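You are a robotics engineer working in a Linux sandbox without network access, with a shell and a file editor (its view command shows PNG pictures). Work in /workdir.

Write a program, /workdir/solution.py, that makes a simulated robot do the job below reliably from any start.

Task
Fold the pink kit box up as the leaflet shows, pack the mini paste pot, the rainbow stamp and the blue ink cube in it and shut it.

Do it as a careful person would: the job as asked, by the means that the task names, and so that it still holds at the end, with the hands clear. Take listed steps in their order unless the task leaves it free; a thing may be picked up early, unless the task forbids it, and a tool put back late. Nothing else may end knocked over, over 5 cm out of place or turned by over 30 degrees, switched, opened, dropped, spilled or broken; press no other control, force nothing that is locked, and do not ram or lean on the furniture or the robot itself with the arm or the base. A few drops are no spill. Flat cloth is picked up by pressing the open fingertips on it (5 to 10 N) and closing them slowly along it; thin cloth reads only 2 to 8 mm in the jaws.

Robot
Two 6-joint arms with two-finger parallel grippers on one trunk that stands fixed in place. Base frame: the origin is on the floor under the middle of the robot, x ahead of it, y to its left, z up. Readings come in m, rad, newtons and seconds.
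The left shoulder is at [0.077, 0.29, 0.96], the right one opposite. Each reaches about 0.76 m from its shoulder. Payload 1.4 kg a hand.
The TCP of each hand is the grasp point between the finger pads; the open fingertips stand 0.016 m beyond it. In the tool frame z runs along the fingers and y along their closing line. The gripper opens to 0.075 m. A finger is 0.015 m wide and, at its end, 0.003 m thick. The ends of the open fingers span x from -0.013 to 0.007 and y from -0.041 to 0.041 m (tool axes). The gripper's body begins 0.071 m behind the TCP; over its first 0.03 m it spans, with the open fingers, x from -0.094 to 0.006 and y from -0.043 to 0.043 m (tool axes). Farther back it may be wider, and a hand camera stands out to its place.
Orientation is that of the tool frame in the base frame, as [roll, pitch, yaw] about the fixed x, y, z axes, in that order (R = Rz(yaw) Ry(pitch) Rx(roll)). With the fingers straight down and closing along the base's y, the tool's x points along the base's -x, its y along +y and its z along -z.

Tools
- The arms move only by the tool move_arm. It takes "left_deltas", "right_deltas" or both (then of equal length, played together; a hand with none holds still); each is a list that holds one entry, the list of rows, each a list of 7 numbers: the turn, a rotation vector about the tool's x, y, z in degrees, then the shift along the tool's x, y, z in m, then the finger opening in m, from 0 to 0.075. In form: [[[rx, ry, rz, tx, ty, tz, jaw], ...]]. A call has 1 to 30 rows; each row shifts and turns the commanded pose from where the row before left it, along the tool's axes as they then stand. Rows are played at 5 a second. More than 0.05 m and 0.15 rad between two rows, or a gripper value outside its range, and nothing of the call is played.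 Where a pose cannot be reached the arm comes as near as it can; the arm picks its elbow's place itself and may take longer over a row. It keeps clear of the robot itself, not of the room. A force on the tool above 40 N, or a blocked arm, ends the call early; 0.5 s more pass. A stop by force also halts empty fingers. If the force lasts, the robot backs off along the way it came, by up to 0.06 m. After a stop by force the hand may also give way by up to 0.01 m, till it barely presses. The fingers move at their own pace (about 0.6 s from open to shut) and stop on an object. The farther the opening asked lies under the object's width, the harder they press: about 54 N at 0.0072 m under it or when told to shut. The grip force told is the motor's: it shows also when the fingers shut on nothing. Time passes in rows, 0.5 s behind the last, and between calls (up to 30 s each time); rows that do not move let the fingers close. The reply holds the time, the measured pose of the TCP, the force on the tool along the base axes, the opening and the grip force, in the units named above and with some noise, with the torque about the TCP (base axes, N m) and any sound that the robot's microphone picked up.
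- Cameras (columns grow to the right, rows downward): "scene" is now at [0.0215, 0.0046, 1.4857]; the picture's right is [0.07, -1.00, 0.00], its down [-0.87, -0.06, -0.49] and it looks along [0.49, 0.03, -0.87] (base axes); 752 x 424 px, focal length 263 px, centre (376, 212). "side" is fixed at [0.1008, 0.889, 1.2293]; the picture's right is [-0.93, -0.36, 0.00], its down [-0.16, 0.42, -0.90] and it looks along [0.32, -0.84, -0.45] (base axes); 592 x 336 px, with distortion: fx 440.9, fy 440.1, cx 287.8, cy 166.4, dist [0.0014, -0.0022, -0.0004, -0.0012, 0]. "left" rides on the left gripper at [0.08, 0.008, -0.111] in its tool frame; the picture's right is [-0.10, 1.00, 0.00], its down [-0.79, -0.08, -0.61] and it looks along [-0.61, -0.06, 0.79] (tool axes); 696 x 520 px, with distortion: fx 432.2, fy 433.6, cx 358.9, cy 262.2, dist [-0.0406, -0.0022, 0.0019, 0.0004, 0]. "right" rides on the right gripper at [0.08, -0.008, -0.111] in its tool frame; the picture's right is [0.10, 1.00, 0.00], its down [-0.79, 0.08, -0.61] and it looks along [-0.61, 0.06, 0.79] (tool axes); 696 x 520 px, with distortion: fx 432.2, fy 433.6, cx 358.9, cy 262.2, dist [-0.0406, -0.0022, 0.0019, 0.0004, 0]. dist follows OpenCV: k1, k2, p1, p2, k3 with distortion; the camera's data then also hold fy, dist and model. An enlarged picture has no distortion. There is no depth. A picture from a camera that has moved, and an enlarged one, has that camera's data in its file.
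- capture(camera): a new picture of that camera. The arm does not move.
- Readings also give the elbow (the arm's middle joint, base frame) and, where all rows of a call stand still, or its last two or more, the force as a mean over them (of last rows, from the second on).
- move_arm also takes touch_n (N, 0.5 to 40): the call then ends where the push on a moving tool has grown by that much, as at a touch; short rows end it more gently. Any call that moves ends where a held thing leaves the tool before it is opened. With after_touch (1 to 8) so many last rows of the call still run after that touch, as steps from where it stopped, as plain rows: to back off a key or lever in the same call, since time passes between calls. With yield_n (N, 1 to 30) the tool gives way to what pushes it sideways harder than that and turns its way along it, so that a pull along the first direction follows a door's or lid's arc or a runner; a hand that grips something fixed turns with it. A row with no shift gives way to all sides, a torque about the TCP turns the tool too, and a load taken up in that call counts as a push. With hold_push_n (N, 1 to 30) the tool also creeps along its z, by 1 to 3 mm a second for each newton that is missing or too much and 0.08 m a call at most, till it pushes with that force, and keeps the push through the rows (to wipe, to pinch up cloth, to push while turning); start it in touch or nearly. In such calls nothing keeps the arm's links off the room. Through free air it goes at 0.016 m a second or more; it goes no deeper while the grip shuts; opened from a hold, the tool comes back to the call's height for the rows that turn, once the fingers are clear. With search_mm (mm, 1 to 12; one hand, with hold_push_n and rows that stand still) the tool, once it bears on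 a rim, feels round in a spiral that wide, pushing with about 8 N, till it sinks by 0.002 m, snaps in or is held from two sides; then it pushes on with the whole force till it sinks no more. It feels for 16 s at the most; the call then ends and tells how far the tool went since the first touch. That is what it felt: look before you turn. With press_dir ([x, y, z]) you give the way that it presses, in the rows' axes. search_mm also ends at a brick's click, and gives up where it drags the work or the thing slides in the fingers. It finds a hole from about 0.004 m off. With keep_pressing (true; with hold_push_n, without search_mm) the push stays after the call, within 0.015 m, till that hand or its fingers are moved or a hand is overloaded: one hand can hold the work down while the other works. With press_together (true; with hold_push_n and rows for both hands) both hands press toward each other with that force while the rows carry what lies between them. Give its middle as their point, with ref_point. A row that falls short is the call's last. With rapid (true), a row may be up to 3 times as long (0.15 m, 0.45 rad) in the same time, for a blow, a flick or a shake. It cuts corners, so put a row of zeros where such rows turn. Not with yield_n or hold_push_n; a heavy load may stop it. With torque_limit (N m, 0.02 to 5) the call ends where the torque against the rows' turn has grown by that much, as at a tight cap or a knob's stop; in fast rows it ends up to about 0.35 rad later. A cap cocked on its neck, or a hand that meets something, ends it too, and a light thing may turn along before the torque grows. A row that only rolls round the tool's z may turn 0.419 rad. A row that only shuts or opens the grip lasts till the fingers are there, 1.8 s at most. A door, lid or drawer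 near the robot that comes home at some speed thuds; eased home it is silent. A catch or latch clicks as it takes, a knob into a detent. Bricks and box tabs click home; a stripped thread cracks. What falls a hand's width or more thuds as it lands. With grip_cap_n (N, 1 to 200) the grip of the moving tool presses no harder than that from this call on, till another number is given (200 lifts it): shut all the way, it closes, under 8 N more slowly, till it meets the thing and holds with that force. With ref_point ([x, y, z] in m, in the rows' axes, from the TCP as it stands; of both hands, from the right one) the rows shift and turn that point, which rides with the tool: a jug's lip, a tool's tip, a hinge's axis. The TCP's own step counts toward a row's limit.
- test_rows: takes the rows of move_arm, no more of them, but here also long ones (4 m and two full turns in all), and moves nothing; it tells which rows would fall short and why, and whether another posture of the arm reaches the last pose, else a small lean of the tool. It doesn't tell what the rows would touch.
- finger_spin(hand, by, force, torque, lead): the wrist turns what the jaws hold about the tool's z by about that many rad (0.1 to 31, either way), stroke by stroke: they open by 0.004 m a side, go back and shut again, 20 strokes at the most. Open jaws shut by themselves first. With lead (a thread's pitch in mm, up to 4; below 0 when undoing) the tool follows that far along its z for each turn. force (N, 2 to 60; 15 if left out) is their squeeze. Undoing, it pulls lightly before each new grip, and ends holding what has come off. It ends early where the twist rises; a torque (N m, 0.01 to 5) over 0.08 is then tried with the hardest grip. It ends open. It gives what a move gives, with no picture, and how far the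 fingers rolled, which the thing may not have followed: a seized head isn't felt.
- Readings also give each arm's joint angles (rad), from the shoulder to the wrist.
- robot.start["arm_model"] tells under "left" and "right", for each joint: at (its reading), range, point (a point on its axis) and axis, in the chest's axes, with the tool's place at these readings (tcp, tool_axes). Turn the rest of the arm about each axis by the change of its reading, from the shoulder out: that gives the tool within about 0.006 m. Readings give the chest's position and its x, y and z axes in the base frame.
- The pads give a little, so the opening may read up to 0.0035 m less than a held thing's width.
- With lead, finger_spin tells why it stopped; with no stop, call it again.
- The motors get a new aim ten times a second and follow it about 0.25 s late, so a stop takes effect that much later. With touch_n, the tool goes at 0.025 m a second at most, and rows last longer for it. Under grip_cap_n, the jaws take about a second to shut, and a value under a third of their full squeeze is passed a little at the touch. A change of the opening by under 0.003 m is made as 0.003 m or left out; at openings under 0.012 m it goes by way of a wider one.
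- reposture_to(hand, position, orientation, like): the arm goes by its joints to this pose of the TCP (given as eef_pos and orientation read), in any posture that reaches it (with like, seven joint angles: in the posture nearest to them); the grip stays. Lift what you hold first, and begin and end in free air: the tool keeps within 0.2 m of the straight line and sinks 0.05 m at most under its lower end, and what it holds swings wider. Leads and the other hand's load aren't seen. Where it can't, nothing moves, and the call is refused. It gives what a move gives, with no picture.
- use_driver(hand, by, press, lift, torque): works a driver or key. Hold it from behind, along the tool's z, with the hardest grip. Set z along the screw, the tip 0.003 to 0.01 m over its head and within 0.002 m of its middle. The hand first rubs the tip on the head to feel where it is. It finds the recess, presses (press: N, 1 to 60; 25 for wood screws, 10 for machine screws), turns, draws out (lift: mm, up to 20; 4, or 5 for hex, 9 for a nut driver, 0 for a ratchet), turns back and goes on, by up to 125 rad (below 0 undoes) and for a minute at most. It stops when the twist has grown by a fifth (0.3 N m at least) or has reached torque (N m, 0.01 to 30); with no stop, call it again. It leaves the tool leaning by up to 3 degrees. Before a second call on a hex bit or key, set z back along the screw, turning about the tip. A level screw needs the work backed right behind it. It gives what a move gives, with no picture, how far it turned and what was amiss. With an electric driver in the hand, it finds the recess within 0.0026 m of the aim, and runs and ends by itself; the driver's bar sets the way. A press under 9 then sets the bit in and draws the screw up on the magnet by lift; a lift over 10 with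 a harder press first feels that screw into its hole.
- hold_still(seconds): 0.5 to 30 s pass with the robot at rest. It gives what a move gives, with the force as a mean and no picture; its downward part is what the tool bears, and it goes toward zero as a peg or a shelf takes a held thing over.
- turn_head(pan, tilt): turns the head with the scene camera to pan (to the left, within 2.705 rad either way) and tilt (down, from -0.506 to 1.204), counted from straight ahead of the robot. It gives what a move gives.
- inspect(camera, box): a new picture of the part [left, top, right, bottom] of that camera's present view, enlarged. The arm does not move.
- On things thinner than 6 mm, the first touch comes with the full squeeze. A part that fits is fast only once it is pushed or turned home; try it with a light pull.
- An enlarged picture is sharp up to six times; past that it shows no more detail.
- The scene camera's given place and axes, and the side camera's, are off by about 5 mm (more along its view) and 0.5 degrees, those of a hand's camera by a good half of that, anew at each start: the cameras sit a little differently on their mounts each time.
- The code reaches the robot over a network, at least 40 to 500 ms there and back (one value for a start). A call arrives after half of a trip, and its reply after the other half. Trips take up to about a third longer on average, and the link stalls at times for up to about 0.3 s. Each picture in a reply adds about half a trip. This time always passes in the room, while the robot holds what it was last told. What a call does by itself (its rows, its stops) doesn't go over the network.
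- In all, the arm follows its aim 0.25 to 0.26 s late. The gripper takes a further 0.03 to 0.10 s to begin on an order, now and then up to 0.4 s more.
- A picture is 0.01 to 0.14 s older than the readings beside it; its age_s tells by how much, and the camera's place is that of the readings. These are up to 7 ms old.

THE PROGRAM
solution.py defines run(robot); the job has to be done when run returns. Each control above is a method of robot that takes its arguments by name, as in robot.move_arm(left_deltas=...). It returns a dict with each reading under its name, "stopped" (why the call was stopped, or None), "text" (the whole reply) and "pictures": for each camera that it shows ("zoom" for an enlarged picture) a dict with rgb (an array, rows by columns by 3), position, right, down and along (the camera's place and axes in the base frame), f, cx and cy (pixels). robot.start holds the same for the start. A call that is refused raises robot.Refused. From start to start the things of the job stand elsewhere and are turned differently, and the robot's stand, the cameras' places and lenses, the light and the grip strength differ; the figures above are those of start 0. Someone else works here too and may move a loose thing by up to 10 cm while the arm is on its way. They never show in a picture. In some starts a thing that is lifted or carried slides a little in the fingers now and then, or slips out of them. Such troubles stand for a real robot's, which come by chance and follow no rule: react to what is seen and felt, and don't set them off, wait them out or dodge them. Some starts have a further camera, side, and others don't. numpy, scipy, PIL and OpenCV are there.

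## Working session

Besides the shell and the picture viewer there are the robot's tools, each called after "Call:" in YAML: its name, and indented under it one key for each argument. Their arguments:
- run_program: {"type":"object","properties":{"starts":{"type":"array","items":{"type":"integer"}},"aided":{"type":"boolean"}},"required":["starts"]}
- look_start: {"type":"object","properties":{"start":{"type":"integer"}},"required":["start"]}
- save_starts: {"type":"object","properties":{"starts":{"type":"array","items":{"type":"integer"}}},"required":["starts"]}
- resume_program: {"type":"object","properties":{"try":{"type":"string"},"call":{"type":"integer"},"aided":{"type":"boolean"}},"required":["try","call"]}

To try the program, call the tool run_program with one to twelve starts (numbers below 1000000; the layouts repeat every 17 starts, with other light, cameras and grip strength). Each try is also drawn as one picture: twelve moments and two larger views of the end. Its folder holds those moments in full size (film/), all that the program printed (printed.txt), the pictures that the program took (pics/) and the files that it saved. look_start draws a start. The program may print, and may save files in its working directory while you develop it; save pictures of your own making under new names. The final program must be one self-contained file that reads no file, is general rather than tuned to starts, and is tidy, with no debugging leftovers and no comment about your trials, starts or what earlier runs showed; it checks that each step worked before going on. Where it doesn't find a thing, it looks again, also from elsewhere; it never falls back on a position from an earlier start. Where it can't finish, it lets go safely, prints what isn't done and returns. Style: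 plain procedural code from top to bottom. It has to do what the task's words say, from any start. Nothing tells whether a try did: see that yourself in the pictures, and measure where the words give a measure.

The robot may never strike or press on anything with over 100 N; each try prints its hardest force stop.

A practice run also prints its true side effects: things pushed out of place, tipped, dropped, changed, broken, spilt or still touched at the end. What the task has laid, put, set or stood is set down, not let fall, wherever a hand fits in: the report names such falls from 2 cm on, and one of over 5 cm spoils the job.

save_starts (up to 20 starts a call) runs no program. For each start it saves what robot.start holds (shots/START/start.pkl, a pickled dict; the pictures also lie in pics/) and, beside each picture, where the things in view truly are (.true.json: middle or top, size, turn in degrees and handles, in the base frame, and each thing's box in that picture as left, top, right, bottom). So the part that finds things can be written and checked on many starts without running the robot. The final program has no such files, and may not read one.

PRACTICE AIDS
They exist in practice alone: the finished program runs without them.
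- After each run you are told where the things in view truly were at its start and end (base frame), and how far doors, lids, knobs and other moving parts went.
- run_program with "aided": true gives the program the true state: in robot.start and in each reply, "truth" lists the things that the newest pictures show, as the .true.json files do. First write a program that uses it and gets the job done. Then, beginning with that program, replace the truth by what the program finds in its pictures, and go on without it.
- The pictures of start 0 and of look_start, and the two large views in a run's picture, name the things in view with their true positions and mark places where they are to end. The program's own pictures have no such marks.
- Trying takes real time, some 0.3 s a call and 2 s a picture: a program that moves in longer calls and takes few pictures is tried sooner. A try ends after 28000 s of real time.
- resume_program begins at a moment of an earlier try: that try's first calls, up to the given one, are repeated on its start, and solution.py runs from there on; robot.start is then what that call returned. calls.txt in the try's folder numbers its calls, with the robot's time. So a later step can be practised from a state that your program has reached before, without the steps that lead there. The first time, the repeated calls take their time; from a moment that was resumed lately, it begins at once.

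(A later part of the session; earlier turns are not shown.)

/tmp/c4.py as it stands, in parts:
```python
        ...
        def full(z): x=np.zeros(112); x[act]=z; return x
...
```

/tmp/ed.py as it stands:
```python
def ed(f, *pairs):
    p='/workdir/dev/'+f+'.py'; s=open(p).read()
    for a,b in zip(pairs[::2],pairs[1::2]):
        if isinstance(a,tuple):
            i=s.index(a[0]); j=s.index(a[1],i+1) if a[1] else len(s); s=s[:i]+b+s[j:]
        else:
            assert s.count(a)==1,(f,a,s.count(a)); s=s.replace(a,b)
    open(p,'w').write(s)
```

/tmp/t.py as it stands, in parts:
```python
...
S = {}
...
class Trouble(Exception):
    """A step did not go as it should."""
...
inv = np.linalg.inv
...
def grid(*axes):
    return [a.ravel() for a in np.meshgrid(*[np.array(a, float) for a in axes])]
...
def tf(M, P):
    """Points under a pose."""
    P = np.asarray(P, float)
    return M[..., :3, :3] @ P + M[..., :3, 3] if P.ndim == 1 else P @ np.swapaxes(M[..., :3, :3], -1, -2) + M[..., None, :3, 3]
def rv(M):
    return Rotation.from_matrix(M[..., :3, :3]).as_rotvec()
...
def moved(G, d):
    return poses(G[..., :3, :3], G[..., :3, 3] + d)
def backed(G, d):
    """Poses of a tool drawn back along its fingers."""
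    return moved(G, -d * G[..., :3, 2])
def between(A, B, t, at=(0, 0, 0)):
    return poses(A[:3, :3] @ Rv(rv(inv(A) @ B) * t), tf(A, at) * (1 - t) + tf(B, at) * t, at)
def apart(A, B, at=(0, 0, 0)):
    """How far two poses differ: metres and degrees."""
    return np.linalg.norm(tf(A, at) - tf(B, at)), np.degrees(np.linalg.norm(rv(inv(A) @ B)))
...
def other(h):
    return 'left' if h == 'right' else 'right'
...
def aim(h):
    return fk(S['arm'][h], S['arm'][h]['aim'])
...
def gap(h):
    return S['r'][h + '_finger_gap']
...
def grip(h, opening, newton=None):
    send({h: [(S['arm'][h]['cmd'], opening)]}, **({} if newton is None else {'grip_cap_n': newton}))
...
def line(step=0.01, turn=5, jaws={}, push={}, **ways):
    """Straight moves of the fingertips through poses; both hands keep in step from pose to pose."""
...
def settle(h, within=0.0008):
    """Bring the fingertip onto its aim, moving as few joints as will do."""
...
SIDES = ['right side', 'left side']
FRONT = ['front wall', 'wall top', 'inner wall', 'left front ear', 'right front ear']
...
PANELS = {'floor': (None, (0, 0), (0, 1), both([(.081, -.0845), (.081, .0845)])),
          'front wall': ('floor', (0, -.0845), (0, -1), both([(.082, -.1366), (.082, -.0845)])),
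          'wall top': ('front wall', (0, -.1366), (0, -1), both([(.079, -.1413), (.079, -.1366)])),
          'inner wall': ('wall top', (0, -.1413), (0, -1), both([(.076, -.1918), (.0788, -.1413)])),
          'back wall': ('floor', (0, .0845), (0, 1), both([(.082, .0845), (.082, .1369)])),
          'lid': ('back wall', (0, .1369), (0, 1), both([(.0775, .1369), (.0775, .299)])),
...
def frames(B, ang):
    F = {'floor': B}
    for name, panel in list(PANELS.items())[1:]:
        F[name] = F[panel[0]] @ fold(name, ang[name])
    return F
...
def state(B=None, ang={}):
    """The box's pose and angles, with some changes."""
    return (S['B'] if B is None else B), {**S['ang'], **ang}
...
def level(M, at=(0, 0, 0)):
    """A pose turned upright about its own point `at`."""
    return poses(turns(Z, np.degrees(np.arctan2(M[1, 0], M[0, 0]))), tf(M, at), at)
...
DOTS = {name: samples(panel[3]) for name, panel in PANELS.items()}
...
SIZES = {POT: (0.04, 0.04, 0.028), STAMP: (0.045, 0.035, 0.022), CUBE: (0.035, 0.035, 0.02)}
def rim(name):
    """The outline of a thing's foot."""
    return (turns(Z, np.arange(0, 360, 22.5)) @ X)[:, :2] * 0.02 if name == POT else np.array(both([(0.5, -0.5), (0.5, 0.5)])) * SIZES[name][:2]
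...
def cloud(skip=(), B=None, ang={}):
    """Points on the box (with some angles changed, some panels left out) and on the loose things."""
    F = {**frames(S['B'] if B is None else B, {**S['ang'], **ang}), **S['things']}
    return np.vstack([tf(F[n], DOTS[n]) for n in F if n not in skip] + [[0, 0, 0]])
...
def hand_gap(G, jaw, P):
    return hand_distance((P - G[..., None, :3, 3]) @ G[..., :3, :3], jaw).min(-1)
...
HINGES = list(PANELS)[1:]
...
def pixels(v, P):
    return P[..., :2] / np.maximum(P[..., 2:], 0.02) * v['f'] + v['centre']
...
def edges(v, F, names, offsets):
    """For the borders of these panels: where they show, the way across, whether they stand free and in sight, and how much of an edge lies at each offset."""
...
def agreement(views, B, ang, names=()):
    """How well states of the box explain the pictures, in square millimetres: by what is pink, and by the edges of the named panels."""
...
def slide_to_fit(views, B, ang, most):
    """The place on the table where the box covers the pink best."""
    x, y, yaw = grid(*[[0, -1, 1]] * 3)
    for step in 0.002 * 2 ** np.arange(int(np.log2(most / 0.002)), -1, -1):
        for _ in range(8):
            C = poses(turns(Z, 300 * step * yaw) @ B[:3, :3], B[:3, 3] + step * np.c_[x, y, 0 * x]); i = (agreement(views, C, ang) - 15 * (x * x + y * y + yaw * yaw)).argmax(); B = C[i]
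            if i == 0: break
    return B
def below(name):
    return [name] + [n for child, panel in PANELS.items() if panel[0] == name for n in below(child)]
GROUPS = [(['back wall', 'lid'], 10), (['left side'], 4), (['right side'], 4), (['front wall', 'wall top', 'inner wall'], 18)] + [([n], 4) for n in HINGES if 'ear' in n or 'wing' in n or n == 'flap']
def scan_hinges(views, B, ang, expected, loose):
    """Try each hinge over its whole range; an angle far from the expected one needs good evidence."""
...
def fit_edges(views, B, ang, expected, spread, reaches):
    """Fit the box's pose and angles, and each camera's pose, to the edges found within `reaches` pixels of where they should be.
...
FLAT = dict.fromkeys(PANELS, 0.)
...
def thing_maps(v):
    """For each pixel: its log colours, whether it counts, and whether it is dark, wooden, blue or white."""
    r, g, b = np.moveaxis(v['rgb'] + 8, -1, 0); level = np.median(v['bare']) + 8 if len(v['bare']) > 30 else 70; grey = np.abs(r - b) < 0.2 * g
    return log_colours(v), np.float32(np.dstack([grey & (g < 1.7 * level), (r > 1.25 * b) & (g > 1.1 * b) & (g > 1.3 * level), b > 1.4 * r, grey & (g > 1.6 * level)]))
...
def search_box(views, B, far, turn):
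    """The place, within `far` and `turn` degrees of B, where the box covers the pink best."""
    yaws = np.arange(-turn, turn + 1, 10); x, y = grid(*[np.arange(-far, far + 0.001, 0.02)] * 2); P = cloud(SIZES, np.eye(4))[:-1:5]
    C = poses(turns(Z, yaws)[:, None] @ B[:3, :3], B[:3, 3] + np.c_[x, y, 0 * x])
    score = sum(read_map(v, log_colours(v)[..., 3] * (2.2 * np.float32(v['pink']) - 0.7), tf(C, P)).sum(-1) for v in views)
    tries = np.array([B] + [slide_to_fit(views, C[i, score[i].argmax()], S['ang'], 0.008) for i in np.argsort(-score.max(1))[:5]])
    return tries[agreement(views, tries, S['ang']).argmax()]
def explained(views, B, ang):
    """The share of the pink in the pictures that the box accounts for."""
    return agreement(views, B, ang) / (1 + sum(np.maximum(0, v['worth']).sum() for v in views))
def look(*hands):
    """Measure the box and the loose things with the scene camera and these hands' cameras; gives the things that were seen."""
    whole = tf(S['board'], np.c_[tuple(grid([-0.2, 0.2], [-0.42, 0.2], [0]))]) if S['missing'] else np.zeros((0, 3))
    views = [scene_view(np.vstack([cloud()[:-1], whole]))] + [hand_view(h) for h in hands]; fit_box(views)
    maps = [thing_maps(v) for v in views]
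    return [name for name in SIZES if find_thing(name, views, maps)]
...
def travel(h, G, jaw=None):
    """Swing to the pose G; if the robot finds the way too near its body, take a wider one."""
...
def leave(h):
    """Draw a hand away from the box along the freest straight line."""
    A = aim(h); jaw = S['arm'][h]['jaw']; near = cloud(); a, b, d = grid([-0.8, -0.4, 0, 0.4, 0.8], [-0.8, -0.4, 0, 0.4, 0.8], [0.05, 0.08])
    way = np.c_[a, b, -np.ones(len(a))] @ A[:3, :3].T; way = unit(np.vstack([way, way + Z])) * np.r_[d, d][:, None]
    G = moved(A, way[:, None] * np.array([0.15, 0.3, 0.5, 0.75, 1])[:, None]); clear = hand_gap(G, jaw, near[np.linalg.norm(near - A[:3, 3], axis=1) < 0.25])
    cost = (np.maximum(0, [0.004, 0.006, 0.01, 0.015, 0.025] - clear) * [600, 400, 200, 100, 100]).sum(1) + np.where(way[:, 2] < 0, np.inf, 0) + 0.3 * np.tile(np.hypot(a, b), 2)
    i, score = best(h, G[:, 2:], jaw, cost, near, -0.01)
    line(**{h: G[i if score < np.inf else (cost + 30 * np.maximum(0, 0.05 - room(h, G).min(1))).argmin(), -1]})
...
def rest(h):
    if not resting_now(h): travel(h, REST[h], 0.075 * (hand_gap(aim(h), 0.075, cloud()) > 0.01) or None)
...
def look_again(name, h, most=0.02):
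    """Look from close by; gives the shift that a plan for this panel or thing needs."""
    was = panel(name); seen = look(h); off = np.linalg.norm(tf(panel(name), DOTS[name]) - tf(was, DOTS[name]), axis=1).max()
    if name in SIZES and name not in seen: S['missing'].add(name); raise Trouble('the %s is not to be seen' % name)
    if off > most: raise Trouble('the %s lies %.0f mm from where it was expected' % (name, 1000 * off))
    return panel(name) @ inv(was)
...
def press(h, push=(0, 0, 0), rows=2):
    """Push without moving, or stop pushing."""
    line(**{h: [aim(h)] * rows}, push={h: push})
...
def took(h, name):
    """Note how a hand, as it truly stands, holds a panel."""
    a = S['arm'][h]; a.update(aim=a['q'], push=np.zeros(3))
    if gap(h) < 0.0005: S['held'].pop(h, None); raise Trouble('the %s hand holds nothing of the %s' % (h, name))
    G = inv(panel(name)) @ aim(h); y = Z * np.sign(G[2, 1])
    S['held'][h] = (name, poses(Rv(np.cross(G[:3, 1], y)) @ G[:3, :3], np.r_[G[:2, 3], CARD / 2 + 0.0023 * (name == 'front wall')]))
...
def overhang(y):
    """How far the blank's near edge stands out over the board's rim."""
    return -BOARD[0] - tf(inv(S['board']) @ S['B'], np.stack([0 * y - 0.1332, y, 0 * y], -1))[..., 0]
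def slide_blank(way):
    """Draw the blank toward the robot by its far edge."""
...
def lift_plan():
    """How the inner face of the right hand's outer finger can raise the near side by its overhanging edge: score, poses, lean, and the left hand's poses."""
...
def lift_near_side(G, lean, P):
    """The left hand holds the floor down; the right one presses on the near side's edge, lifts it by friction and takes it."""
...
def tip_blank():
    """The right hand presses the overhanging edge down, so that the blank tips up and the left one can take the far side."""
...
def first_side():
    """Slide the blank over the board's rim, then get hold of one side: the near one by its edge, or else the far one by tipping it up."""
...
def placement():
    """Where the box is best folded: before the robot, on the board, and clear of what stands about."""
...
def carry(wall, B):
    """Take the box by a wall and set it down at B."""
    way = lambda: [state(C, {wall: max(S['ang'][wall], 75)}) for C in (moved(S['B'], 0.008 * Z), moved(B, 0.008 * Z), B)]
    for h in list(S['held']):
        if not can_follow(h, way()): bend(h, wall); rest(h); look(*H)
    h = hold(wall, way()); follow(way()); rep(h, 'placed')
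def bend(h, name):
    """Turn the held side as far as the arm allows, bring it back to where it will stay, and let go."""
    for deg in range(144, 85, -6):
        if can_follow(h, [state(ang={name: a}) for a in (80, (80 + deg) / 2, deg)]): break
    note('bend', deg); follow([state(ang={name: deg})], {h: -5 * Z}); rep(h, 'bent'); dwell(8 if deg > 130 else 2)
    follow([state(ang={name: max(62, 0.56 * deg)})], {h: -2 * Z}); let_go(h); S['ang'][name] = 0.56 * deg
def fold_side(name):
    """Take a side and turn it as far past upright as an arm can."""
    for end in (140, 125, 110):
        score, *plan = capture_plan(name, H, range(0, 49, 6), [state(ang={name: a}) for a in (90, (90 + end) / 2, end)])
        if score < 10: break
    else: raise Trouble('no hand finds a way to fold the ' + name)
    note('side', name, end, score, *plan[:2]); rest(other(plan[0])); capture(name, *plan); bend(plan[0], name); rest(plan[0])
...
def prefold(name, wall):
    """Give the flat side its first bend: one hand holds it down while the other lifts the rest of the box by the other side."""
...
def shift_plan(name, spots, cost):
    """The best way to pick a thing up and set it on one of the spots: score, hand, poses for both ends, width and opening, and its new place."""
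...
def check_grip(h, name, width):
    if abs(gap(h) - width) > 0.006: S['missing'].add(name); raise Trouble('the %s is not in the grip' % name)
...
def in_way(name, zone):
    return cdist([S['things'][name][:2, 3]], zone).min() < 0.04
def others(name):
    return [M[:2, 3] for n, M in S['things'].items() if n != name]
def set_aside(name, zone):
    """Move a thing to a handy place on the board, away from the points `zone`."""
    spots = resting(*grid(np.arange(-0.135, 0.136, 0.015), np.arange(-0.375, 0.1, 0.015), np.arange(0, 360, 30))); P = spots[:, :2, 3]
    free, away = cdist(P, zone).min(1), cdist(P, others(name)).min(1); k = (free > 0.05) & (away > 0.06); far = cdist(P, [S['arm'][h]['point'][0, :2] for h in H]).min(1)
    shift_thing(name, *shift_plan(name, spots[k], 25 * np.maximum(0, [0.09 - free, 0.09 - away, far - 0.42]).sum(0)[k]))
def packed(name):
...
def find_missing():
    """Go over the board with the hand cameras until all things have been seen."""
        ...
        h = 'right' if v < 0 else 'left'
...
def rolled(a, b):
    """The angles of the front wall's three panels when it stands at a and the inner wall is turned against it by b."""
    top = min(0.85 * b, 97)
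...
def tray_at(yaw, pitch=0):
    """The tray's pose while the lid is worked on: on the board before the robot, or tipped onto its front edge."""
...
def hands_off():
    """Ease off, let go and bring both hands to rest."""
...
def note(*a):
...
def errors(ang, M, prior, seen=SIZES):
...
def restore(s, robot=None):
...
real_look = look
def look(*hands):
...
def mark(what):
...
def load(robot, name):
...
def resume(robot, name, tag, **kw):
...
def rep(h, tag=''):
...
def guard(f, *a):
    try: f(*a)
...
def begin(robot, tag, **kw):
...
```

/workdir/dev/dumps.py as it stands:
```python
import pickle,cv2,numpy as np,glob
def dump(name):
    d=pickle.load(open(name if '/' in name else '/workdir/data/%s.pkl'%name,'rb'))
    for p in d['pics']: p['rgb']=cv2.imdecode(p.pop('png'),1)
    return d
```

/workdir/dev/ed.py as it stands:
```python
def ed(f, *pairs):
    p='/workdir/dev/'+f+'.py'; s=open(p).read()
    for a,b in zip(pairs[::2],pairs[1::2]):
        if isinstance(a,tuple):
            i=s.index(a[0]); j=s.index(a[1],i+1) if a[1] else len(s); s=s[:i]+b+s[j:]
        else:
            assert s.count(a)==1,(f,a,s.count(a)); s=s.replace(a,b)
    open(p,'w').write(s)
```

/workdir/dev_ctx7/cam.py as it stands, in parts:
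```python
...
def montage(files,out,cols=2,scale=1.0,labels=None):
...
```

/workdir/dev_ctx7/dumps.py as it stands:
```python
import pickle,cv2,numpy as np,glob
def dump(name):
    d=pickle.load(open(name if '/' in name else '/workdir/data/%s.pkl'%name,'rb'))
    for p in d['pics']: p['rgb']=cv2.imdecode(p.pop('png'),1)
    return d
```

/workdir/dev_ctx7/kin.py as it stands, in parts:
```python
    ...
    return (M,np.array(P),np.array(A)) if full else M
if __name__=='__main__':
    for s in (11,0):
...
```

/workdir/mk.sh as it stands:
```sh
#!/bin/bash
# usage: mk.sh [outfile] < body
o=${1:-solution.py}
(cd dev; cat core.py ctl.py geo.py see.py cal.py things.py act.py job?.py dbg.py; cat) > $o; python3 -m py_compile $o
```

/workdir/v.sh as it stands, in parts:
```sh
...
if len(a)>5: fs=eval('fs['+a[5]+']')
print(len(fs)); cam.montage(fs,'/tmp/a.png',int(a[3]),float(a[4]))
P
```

View /workdir/runs/057_start5/film.png

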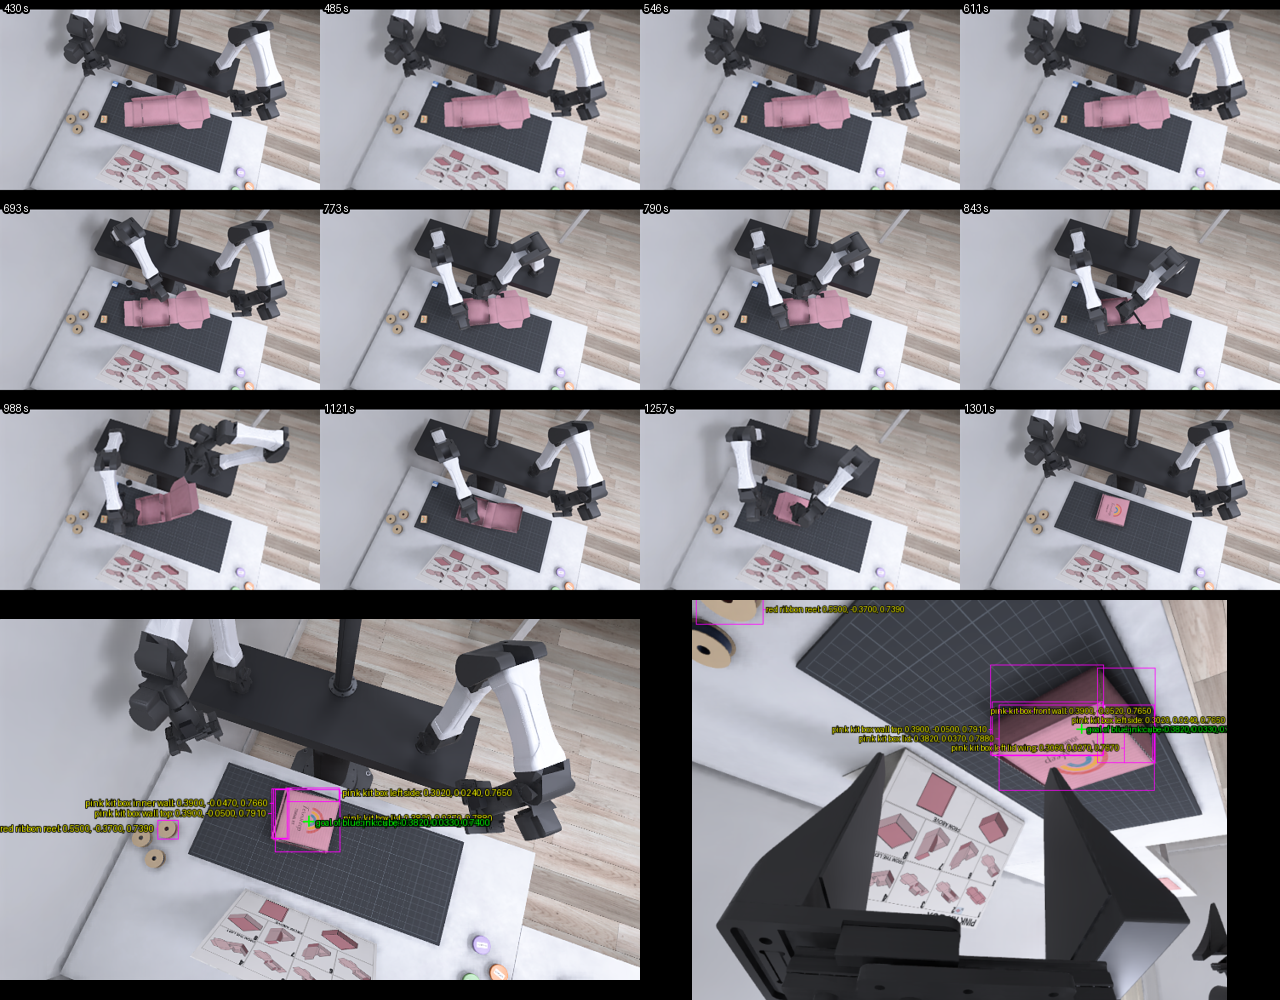

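```bash
cd /workdir
cat dev/vt.py; ls -la --time-style=full-iso data/log_e*.txt; head -c 300 runs/055_start5/calls.txt | head -2; ls -ld --time-style=full-iso runs/055*/pics/000_scene.png
```

```text
import sys,time,pickle; sys.path.insert(0,'/workdir/dev')
import numpy as np; np.set_printoptions(precision=4, suppress=True, linewidth=200)
for n in 'core ctl geo see cal things'.split(): exec(compile(open('/workdir/dev/%s.py'%n).read(),n,'exec'))
import dumps, shots, cam, glob
class Fake:
    def __init__(self,s): self.start=shots.start(s)
def pose(r,h): return poses(Rotation.from_euler('xyz',r[h+'_orientation']).as_matrix(),np.array(r[h+'_eef_pos']))
def boot(s):
    S.clear(); setup(Fake(s)); st=S['robot'].start; S['balance']={c:white_balance(st['pictures'][c]['rgb']) for c in ('scene',)+H}; S['scene fix']=np.eye(4); S['scene']=st['pictures']['scene']
    for h in H: S['arm'][h]['mount']=inv(pose(st,h))@camera_pose(st['pictures'][h])
def truth_of(s):
    t=shots.truth(s); b=t['pink kit box']; S['B']=poses(turns(Z,b['yaw']),np.r_[b['centre'][:2],.738]); b=t['black project board']; S['board']=poses(turns(Z,b['yaw']+90),np.r_[b['centre'][:2],.738]); S['ang']=dict(FLAT)
    S['things']={n:poses(turns(Z,t[n]['yaw']),np.array(t[n]['centre'])-SIZES[n][2]/2*Z) for n in SIZES if n in t}
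def open_dump(name,fix=None):
    d=dumps.dump(name); s=int(name.split('/')[-1][1:].split('_')[0]); boot(s); err=pickle.load(open('/workdir/data/errs.pkl','rb'))[s]; vs=[]
    S.update(missing=set(),board=d['board'],B=d['prior'][0],ang=dict(d['prior'][1]),things=dict(d['prior'][2]),held=d['prior'][3],r={h+'_finger_gap':d['pics'][0]['gap'][h] for h in H})
    for h,a in S['arm'].items(): a['error']=err[h]; q=d['pics'][0]['q'][h]; a['q']=q+misread(a,q)
    return d,[prepare(p['camera'],p,eye(p['camera']) if p['camera'] in H else (np.eye(4) if fix is None else fix)@camera_pose(p)) for p in d['pics']]
def draw(v,B,ang,scale=1):
    im=np.ascontiguousarray(np.clip(v['rgb'],0,255).astype(np.uint8)[:,:,::-1]); h,w=im.shape[:2]; im[...,0][cv2.copyMakeBorder(v['free'],0,9,0,9,0)[:h,:w]<.5]=110
    uv,n,shown,g,_=edges(v,frames(inv(v['M'])@B,ang),HINGES,np.arange(-1,1.1,.5))
    for p,s,q in zip(uv,shown,g.max(1)):
        if s: cv2.circle(im,tuple(np.round(p*16).astype(int)),20,(0,255,0) if q>.45 else (0,0,255),-1,cv2.LINE_AA,4)
    return im
short=lambda n:''.join(w[0] for w in n.split()) if n!='flap' else 'flap'
def scene_fix(s):
    f=sorted(glob.glob('data/d%d_*.pkl'%s))[0]; d,vs=open_dump('./'+f); v=vs[0]; B=S['B']=d['post'][0]; M=v['M']
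    v['M']=B@inv(slide_to_fit([v],B,FLAT,.016))@M; fit_camera(v,.01,.01,(8,4,2,2)); return v['M']@inv(M)
-rw-r--r-- 1 agent agent  423 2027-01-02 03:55:42.121496201 +0000 data/log_e1.txt
-rw-r--r-- 1 agent agent 1910 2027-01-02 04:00:07.813567979 +0000 data/log_e2.txt
-rw-r--r-- 1 agent agent 2350 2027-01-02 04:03:10.918950016 +0000 data/log_e5.txt
-rw-r--r-- 1 agent agent 2521 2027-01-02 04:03:35.141613691 +0000 data/log_e6.txt
1 6.9 s move_arm
2 10.3 s move_arm
-rw-r--r-- 1 agent agent 562063 1970-01-01 00:00:00.000000000 +0000 runs/055_start1/pics/000_scene.png
-rw-r--r-- 1 agent agent 529518 1970-01-01 00:00:00.000000000 +0000 runs/055_start2/pics/000_scene.png
-rw-r--r-- 1 agent agent 475893 1970-01-01 00:00:00.000000000 +0000 runs/055_start5/pics/000_scene.png
-rw-r--r-- 1 agent agent 490651 1970-01-01 00:00:00.000000000 +0000 runs/055_start6/pics/000_scene.png
```

```bash
cd /workdir && python3 - <<'P'
import sys; sys.path.insert(0,'/workdir/dev')
from ed import ed
ed('see',('def scan_hinges','def fit_edges'),'''def scan_hinges(views, B, ang, expected, spread):
    """Try each hinge that has been bent over its whole range; an angle far from the expected one needs good evidence."""
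    ang = dict(ang)
    for group, step in GROUPS:
        most = 100 if len(group) > 1 else 125; loose = max(spread[n] for n in group)
        if loose == 0 or loose < 5 and max(ang[n] for n in group) < 6: continue
        for axes in (lambda n: np.arange(0, most + 9, step), lambda n: ang[n] + np.arange(-2, 3) * step / 3)[:len(group)]:
            C = {n: np.r_[ang[n], expected[n], c] for n, c in zip(group, grid(*map(axes, group)))}
            doubt = sum(np.minimum(0.4 * (C[n] - expected[n]) ** 2, 120 + 2 * np.abs(C[n] - expected[n])) for n in group) * (1 if loose > 5 else 4)
            i = (agreement(views, B, {**ang, **C}, below(group[0])) - doubt).argmax(); ang.update({n: C[n][i] for n in group})
    return ang
''',('def fit_box',None),'''def fit_box(views):
    """Measure the box's pose and the angles of its hinges; those that have been worked on since they were last seen may be anywhere."""
    B, ang = S['B'], S['ang']; homes = [v['M'] for v in views]; cameras = np.concatenate([np.repeat([0.005, 0.0012] if v['camera'] in H else [0.0005, 0.0004], 3) for v in views])
    spread = {n: 0 if S['locked'] and n in FRONT + SIDES else 8 if S['seen'].get(n) != ang[n] else 2 * (ang[n] != 0) for n in HINGES}; spread['wall top'] = min(3, spread['wall top'])
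    handled = S['held'] or any(a['push'].any() for a in S['arm'].values()); lying = moved(level(B), (S['board'] - B)[2, 3] * Z)
    if handled and (np.array(apart(B, lying)) > [0.002, 2]).any(): pose = [0.04, 0.04, 0.05, 0.006, 0.006, 0.004]
    else: pose = [0, 0, 0.05, 0.006, 0.006, 0]; B = lying
    if not handled:
        B = slide_to_fit(views, B, ang, 0.016)
        if explained(views, B, ang) < 0.75: B = search_box(views, B, 0.12, 40)
    for reaches in ((8, 4), (4, 2)):
        ang = scan_hinges(views, B, ang, S['ang'], spread)
        for v, M in zip(views, homes): v['M'] = M
        B, new, cov, _ = fit_edges(views, B, ang, (B, ang), np.r_[pose, np.radians(list(spread.values())), cameras], reaches)
        sure = dict(zip(HINGES, np.degrees(np.sqrt(np.diag(cov)[6:])))); ang.update({n: new[n] for n in HINGES if spread[n] and sure[n] < 4})
    S['B'], S['ang'], S['seen'] = B, ang, {n: ang[n] for n in HINGES if sure[n] < 2.5}
def unsure(*names):
    """Note that these hinges may have been moved."""
    for name in names: S['seen'].pop(name, None)
''')
ed('ctl',"loose=set(), heard","seen=dict(FLAT), heard")
ed('job1',"; S['loose'].add('left side')","","; S['loose'].add(name)","","S['loose'].update([name, name.replace('side', 'lid wing')])","unsure(name.replace('side', 'lid wing'))","S['loose'].add(ear)","unsure(PANELS[ear][0])")
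ed('job3',"; S['loose'].update(FRONT)","","S['ang'].update(rolled(50, 85))","S['ang'].update({**rolled(50, 85), 'right side': max(84, S['ang']['right side'])})","; S['loose'].add('front wall')","",
"S['ang'].update(dict.fromkeys(FRONT + SIDES, 90))","S['ang'].update(dict.fromkeys(FRONT + SIDES, 90)); unsure(*FRONT, *SIDES)")
ed('job4',"S['loose'].update(['back wall', 'lid'])","unsure('back wall', 'lid')","; S['loose'].add(name)","; unsure('flap')")
ed('job5',"    S['loose'] -= {*FRONT, *SIDES}; S['ang'].update(dict.fromkeys(FRONT + SIDES, 90))\n","","print('%s: %s' % (what, trouble)); hands_off()","print('%s: %s' % (what, trouble)); unsure(*HINGES); hands_off()")
ed('dbg',"S.setdefault('locked', False)","S.setdefault('locked', False); S.setdefault('seen', dict(S['ang']))")
P
cat > dev/replay.txt <<'E'
import glob, cam
def open_dump(f):
    d = pickle.load(open(f, 'rb')); restore(d['prior']); pics = list(d['pics'])
    for p in pics: p['rgb'] = cv2.imdecode(p['png'], 1)
    globals()['call'] = lambda control, camera, **k: dict(pictures={camera if control == 'capture' else 'zoom': pics.pop(0)})
    return d
def draw(v, B, ang):
    im=np.ascontiguousarray(np.clip(v['rgb'],0,255).astype(np.uint8)[:,:,::-1]); h,w=im.shape[:2]; im[...,0][cv2.copyMakeBorder(v['free'],0,9,0,9,0)[:h,:w]<.5]=110
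    uv,n,shown,g,_=edges(v,frames(inv(v['M'])@B,ang),HINGES,np.arange(-1,1.1,.5))
    for p,s,q in zip(uv,shown,g.max(1)):
        if s: cv2.circle(im,tuple(np.round(p*16).astype(int)),20,(0,255,0) if q>.45 else (0,0,255),-1,cv2.LINE_AA,4)
    for n, M in S['things'].items():
        for p in pixels(v, tf(inv(v['M'])@M, np.c_[rim(n), np.full(len(rim(n)), SIZES[n][2])])): cv2.circle(im,tuple(np.round(p).astype(int)),2,(0,255,255),-1)
    return im
fb = fit_box
def fit_box(views): S['views'] = views; fb(views)
if __name__ == '__main__':
    files = sorted(f for pat in sys.argv[1].split(',') for f in glob.glob('/workdir/data/%s.pkl' % pat)); last = {}; nbad = 0; t0 = time.time()
    for f in files:
        d = open_dump(f)
        if 'seen' not in S:
            S['seen'] = {n: a for n, a in S['ang'].items() if abs(d['ang'].get(n, 0) - last.get(n, d['ang'].get(n, 0))) < 4}; last.update(d['ang']); S['locked'] = S.get('locked', False)
        seen = real_look(*d['hands']); text, bad = errors(d['ang'], d['M'], d['prior'], seen); nbad += bool(bad)
        if bad or len(sys.argv) > 2: print(f.split('/')[-1][:-4], ''.join(h[0] for h in d['hands']), d['who'][-1], text, 'BAD' * bool(bad))
        if len(files) == 1: cam.montage([draw(v, S['B'], S['ang']) for v in S['views']], '/tmp/a.png', 2, float(sys.argv[2]))
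    print(nbad, 'bad of', len(files), '%.1f s each' % ((time.time() - t0) / len(files)))
E
cat > rp.sh <<'E'
#!/bin/bash
# rp.sh 'f5_*' [v]  |  rp.sh f5_0408 0.7 (draws /tmp/a.png)
cd /workdir; t=/tmp/rp$$.py; ./mk.sh $t < dev/replay.txt; OMP_NUM_THREADS=1 python3 $t "$@"; rm $t
E
chmod +x rp.sh; ./rp.sh 'f5_*' > /tmp/o1 & ./rp.sh 'e[256]_*' ; wait; cat /tmp/o1
```

```text
e6_0029  calibrate B 0/0.0>0/0.0 ls 0>12(-0) pot 1000? BAD
e6_0189 lr ensure B 3/0.1>1/0.1 stamp 8 BAD
e6_0213 lr ensure B 2/0.4>0/0.1 stamp 8 BAD
e6_0243 lr ensure B 3/1.6>0/0.1 rbe -0>1(-10) stamp 6 BAD
4 bad of 52 1.0 s each
f5_0327 r look_again B 1/0.0>1/0.0 lbe -0>-0(-9) BAD
f5_0466 lr ensure B 6/0.3>7/0.7 [0, 0, -7][1, 0, 0] bw -0>3(-1) BAD
f5_0501 l look_again B 2/0.7>3/1.0 cube 9 BAD
f5_0668 lr ensure B 2/0.5>1/0.1 lbe 79>85(92) llw 92>100(92) BAD
4 bad of 49 1.1 s each
```

```bash
cd /workdir && ./rp.sh e6_0189 0.8
```

```text
e6_0189 lr ensure B 3/0.1>1/0.1 stamp 8 BAD
1 bad of 1 1.5 s each
```

View /tmp/a.png

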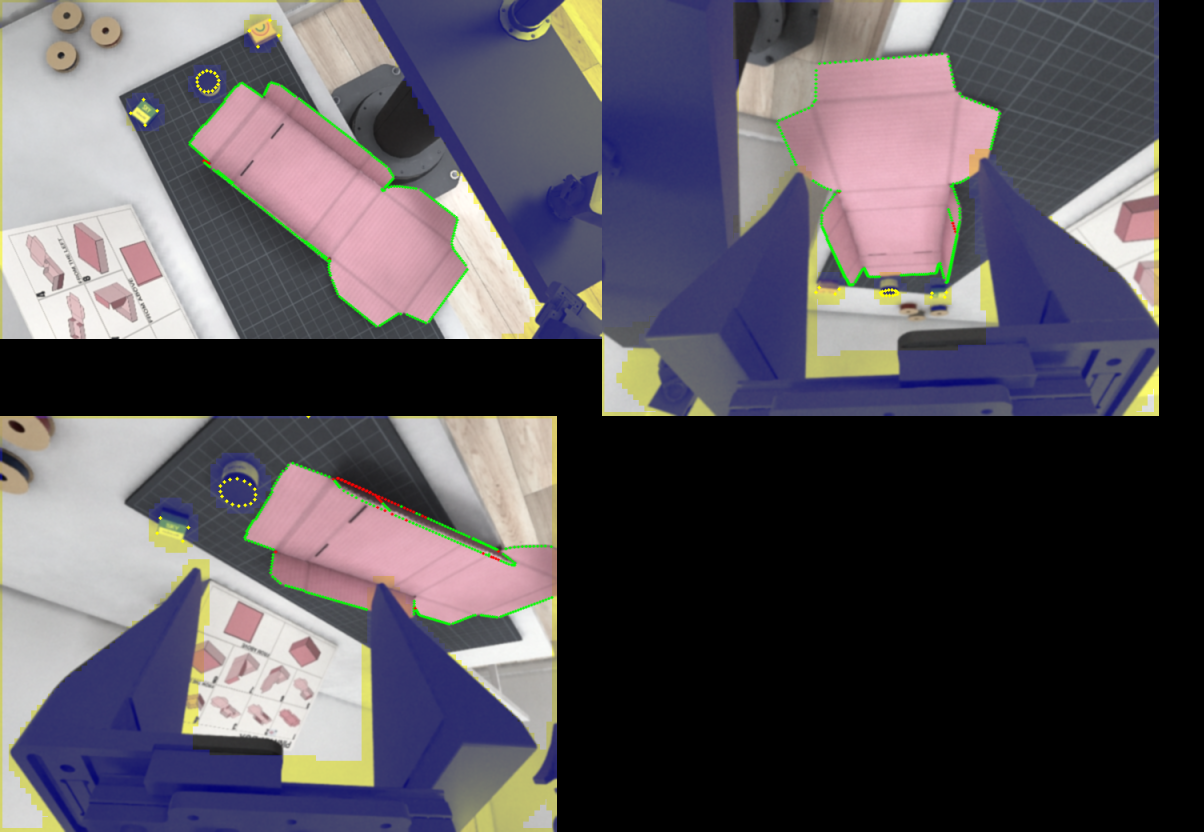

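```bash
cd /workdir && python3 - <<'P'
import sys; sys.path.insert(0,'/workdir/dev')
from ed import ed
ed('job2',('def check_grip','def in_way'),'''def check_grip(h, name, least, most=1):
    if not least < gap(h) < most: S['missing'].add(name); raise Trouble('the %s is not in the grip' % name)
def set_down(h, above, G):
    width = gap(h); line(**{h: moved(G, 0.008 * Z)}, step=0.015); settle(h, 0.002); line(**{h: moved(G, -0.002 * Z)}, step=0.004); rep(h, 'put')
    grip(h, width + 0.014, 200); line(**{h: above}, step=0.015)
def shift_thing(name, spots, cost, worst=np.inf):
    """Pick a thing up and set it on one of the spots; says whether there was a good enough way to."""
    for _ in range(4):
        score, *plan = shift_plan(name, spots, cost); was = S['things'][name]
        if score >= worst: return False
        h, G, P, width, jaw, spot = plan; note('move', name, h, score, np.degrees(np.arccos(-G[2, 2, 2])), spot[:2, 3].round(2))
        rest(other(h)); travel(h, G[1], jaw); look_again(name, h, 1); G = level(S['things'][name], 0.012 * Z) @ inv(level(was, 0.012 * Z)) @ G
        if (np.array(apart(was, S['things'][name])) < [0.008, 15]).all(): break
    else: raise Trouble('the %s does not stay where it was seen' % name)
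    line(**{h: backed(G[2], 0.028)}); settle(h, 0.0015); line(**{h: G[2]}, step=0.007); settle(h, 0.002); grip(h, 0, 15); rep(h, 'grip'); check_grip(h, name, width - 0.007, width + 0.012)
    line(**{h: G[0]}, step=0.015); check_grip(h, name, 0.012); was = S['things'].pop(name); arrived = attempt(travel, h, P[0]); S['things'][name] = spot if arrived else was; check_grip(h, name, 0.012)
    if arrived: set_down(h, *P)
    else: travel(h, G[0]); set_down(h, G[0], G[2])
    return True
''',"    shift_thing(name, *shift_plan(name, spots[k], 25 * np.maximum(0, [0.09 - free, 0.09 - away, far - 0.42]).sum(0)[k]))",
"    if not shift_thing(name, spots[k], 25 * np.maximum(0, [0.09 - free, 0.09 - away, far - 0.42]).sum(0)[k]): raise Trouble('no hand finds a way to move the ' + name)",
("    k = cdist(spots[:, :2, 3], others","def find_missing"),'''    k = cdist(spots[:, :2, 3], others(name)).min(1) > 0.052
    if not shift_thing(name, spots[k], np.abs((yaw[k] + 45) % 90 - 45) / 60, 4.5): set_aside(name, cloud(SIZES)[:-1, :2])
''')
ed('ctl',"def dwell(",'''def attempt(action, *arguments):
    """Do something that may fail; says whether it went well."""
    try: action(*arguments)
    except (Trouble, ValueError, IndexError) as trouble: print('Trouble:', trouble); note(*[t.name for t in traceback.extract_tb(trouble.__traceback__)][1:]); return False
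    return True
def dwell(''')
ed('geo',"def samples(",'''def lying():
    """The box's pose once it is set straight down on the board."""
    return moved(level(S['B']), (S['board'] - S['B'])[2, 3] * Z)
def lifted():
    return (np.array(apart(S['B'], lying())) > [0.002, 2]).any()
def samples(''')
ed('see',"; lying = moved(level(B), (S['board'] - B)[2, 3] * Z)","","(np.array(apart(B, lying)) > [0.002, 2]).any()","lifted()","B = lying\n","B = lying()\n")
ed('things',"    maps = [thing_maps(v) for v in views]\n","""    maps = [thing_maps(v) for v in views]
    for h, (name, _) in list(S['held'].items()):
        if not S['arm'][h]['push'].any(): took(h, name)
""")
ed('act',"""    line(step=0.012, turn=4, push=push, **ways)
def let_go(h):
    del S['held'][h]; press(h); grip(h, 0.024); leave(h)""","""    line(step=0.012, turn=4, push=push, **ways)
    for h in ways:
        if gap(h) < 0.0005: raise Trouble('the %s has slipped out of the %s hand' % (S['held'].pop(h)[0], h))
def let_go(h):
    if len(S['held']) == 1 and lifted(): attempt(follow, [state(lying())])
    S['held'].pop(h, None); press(h); grip(h, 0.024); leave(h)""")
ed('job1',('def first_side','def placement'),'''def first_side():
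    """Slide the blank over the board's rim or, once it is there, get hold of one side: the near one by its edge, or else the far one by tipping it up."""
    score, *plan = lift_plan(); B = S['B']; way = 0.016 - overhang(np.array(-0.04))
    if score < 7: return lift_near_side(*plan)
    S['B'] = moved(B, -way * S['board'][:3, 0]); hopeless = way < 0.004 or lift_plan()[0] > 6; S['B'] = B
    if hopeless: way = 0.018 - overhang(np.array([-0.08, 0.08])).max()
    if hopeless and way < 0.003: tip_blank()
    else: slide_blank(way)
def footprint(boxes, names=PANELS):
    return np.vstack([tf(B, DOTS[n]) for B in boxes for n in names])[::2, :2]
''',"    note('place', *[v[cost.argmin()] for v in (x, y, yaw)])\n","",
('def start_sides','# ---- the ears'),'''def cleared(way):
    """Whether nothing stands in the way of the box, through these poses and later as a tray; else one thing is set aside."""
    zone = np.vstack([footprint([between(A, B, t) for A, B in zip(way, way[1:]) for t in np.linspace(0, 1, 4)], below('back wall') + ['floor'] if S['locked'] else PANELS),
                      footprint([tray_at(5), tray_at(25)], below('back wall') + ['floor'])])
    for name in SIZES:
        if in_way(name, zone) and not (S['locked'] and packed(name)): set_aside(name, zone); return False
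    return True
def start_sides():
    """Get hold of one side, carry the blank to its place by it, and give the other side its first bend."""
    flat, up = sorted(SIDES, key=S['ang'].get); place = S['place'] = placement(); down = S['ang'][up] < 25
    if not cleared([S['B'], moved(S['B'], -down * max(0, 0.02 - overhang(np.array(-0.04))) * S['board'][:3, 0]), place]): return
    if down: first_side()
    elif S['ang'][up] < 58: return fold_side(up)
    if down and not S['held']: return
    flat, up = sorted(SIDES, key=S['ang'].get); carry(up, place); prefold(flat, up)
    for h in list(S['held']): bend(h, up)
''')
ed('job5',('def hands_off',None),'''def release(h):
    a = S['arm'][h]
    if h in S['held']: return let_go(h)
    if a['push'].any(): press(h)
    if hand_gap(aim(h), a['jaw'], cloud()) < 0.012: grip(h, min(0.075, gap(h) + 0.02 * (gap(h) > 0.0005)), 200); leave(h)
def hands_off():
    """Ease off, set the box down, let go and bring both hands to rest."""
    for h in sorted(H, key=lambda h: h in S['held']): attempt(release, h)
    for h in sorted(H, key=lambda h: -aim(h)[2, 3]):
        if not attempt(rest, h): attempt(leave, h); attempt(rest, h)
def astray():
    """Whether the box has got far from where it is worked on; if so, it is brought back."""
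    place, wall = (tray_at(np.clip(np.degrees(rv(S['B'])[2]), 5, 25)), 'front wall') if S['locked'] else (S['place'], max(SIDES, key=S['ang'].get))
    if S['held'] or S['ang']['back wall'] > 80 or (np.array(apart(S['B'], place)) < [0.04 + 0.04 * S['locked'], 12]).all(): return False
    if cleared([S['B'], place]): carry(wall, place)
    return True
def ensure(what, done, step, *arguments, tries=4):
    """Do a step until it is seen to be done; between the steps on the tray, the right hand goes on holding it."""
    def go():
        if S['missing']: find_missing()
        elif step is start_sides or not astray(): step(*arguments)
    for _ in range(tries):
        if done(): return mark(what)
        note('==', what)
        if not attempt(go): unsure(*HINGES); hands_off()
        elif step in (refold, twist) and arguments != ('flap',) and attempt(rest, 'left'): pass
        else: hands_off()
        if not attempt(look, *H): hands_off(); look(*H)
    if not done(): raise Trouble('could not ' + what)
    mark(what)
def do_job():
    ang = lambda name: S['ang'][name]; S.setdefault('place', S['B'])
    ensure('start the sides', lambda: min(ang(n) for n in SIDES) > 20, start_sides, tries=12)
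    if ang('front wall') < 15:
        if ang('right front ear') < 20:
            for name in SIDES: ensure('fold the ' + name, lambda: ang(name) > 75, fold_side, name)
        for name in ('right front ear', 'right back ear', 'left front ear', 'left back ear'): ensure('fold the ' + name, lambda: ang(name) > 70, fold_ear, name, 145)
    ensure('roll the front wall', lambda: S['locked'], raise_front)
    if ang('flap') < 30:
        for name in ('right back ear', 'left back ear'): ensure('refold the ' + name, lambda: ang(name) > 87, refold, name)
        for name, least in (('right lid wing', 90), ('left lid wing', 90), ('flap', 52)): ensure('fold the ' + name, lambda: ang(name) > least, twist, name)
    for name in SIZES: ensure('pack the ' + name, lambda: packed(name), pack, name, tries=6)
    ensure('shut the lid', lambda: ang('lid') > 86 and ang('back wall') > 82 and ang('flap') > 75, shut_lid, tries=2)
''')
P
./mk.sh /tmp/t.py < dev/all.txt; (OMP_NUM_THREADS=1 python3 /tmp/t.py '[0,1,2,3,4,5,6,7,8]' & OMP_NUM_THREADS=1 python3 /tmp/t.py '[9,10,11,12,13,14,15,16]' > /tmp/o2; wait; cat /tmp/o2) 2>&1 | cut -c1-200 | tail -40
```

```text
-- 0 ++++++++++++++++++13s 2720
-- 1 ++++++++++++++++++12s 2504
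-- 2 ++++++++++++++++++13s 2779
-- 3 ++++++++++++++++++13s 2824
-- 4 ++++++++++++++++++14s 2824
-- 5 ++++++++++++++++++14s 2652
-- 6 ++++++++++++++++++14s 2743
-- 7 ++++++++++++++++++12s 2563
-- 8 ++++++++++++++++++12s 2634
-- 9 ++++++++++++++++++12s 2516
-- 10 ++++++++++++++++++13s 2865
-- 11 ++++++++++++++++++12s 2636
-- 12 ++++++++++++++++++12s 2558
-- 13 ++++++++++++++++++13s 2889
-- 14 ++++++++++++++++++13s 2853
-- 15 ++++++++++++++++++15s 2549
-- 16 ++++++++++++++++++13s 2793
```

```bash
cd /workdir && cat > dev/fresh.txt <<'E'
def run(robot):
    guard(lambda: (begin(robot, 'g', crutch=True, reps=['shut', 'open', 'pressed']), do_job()))
E
./mk.sh < dev/fresh.txt; cat > lg.sh <<'E'
#!/bin/bash
# lg.sh tag : short digest of the logs
for f in /workdir/data/log_$1*.txt; do echo "-- $(basename $f .txt)"; grep -E "BAD|Trouble|TROUBLE|STOP|HEARD|Error|gauge" $f | cut -c1-${2:-130}; grep "^OK" $f | tail -1 | cut -c1-150; done
E
chmod +x lg.sh
```

```text
(no output)
```

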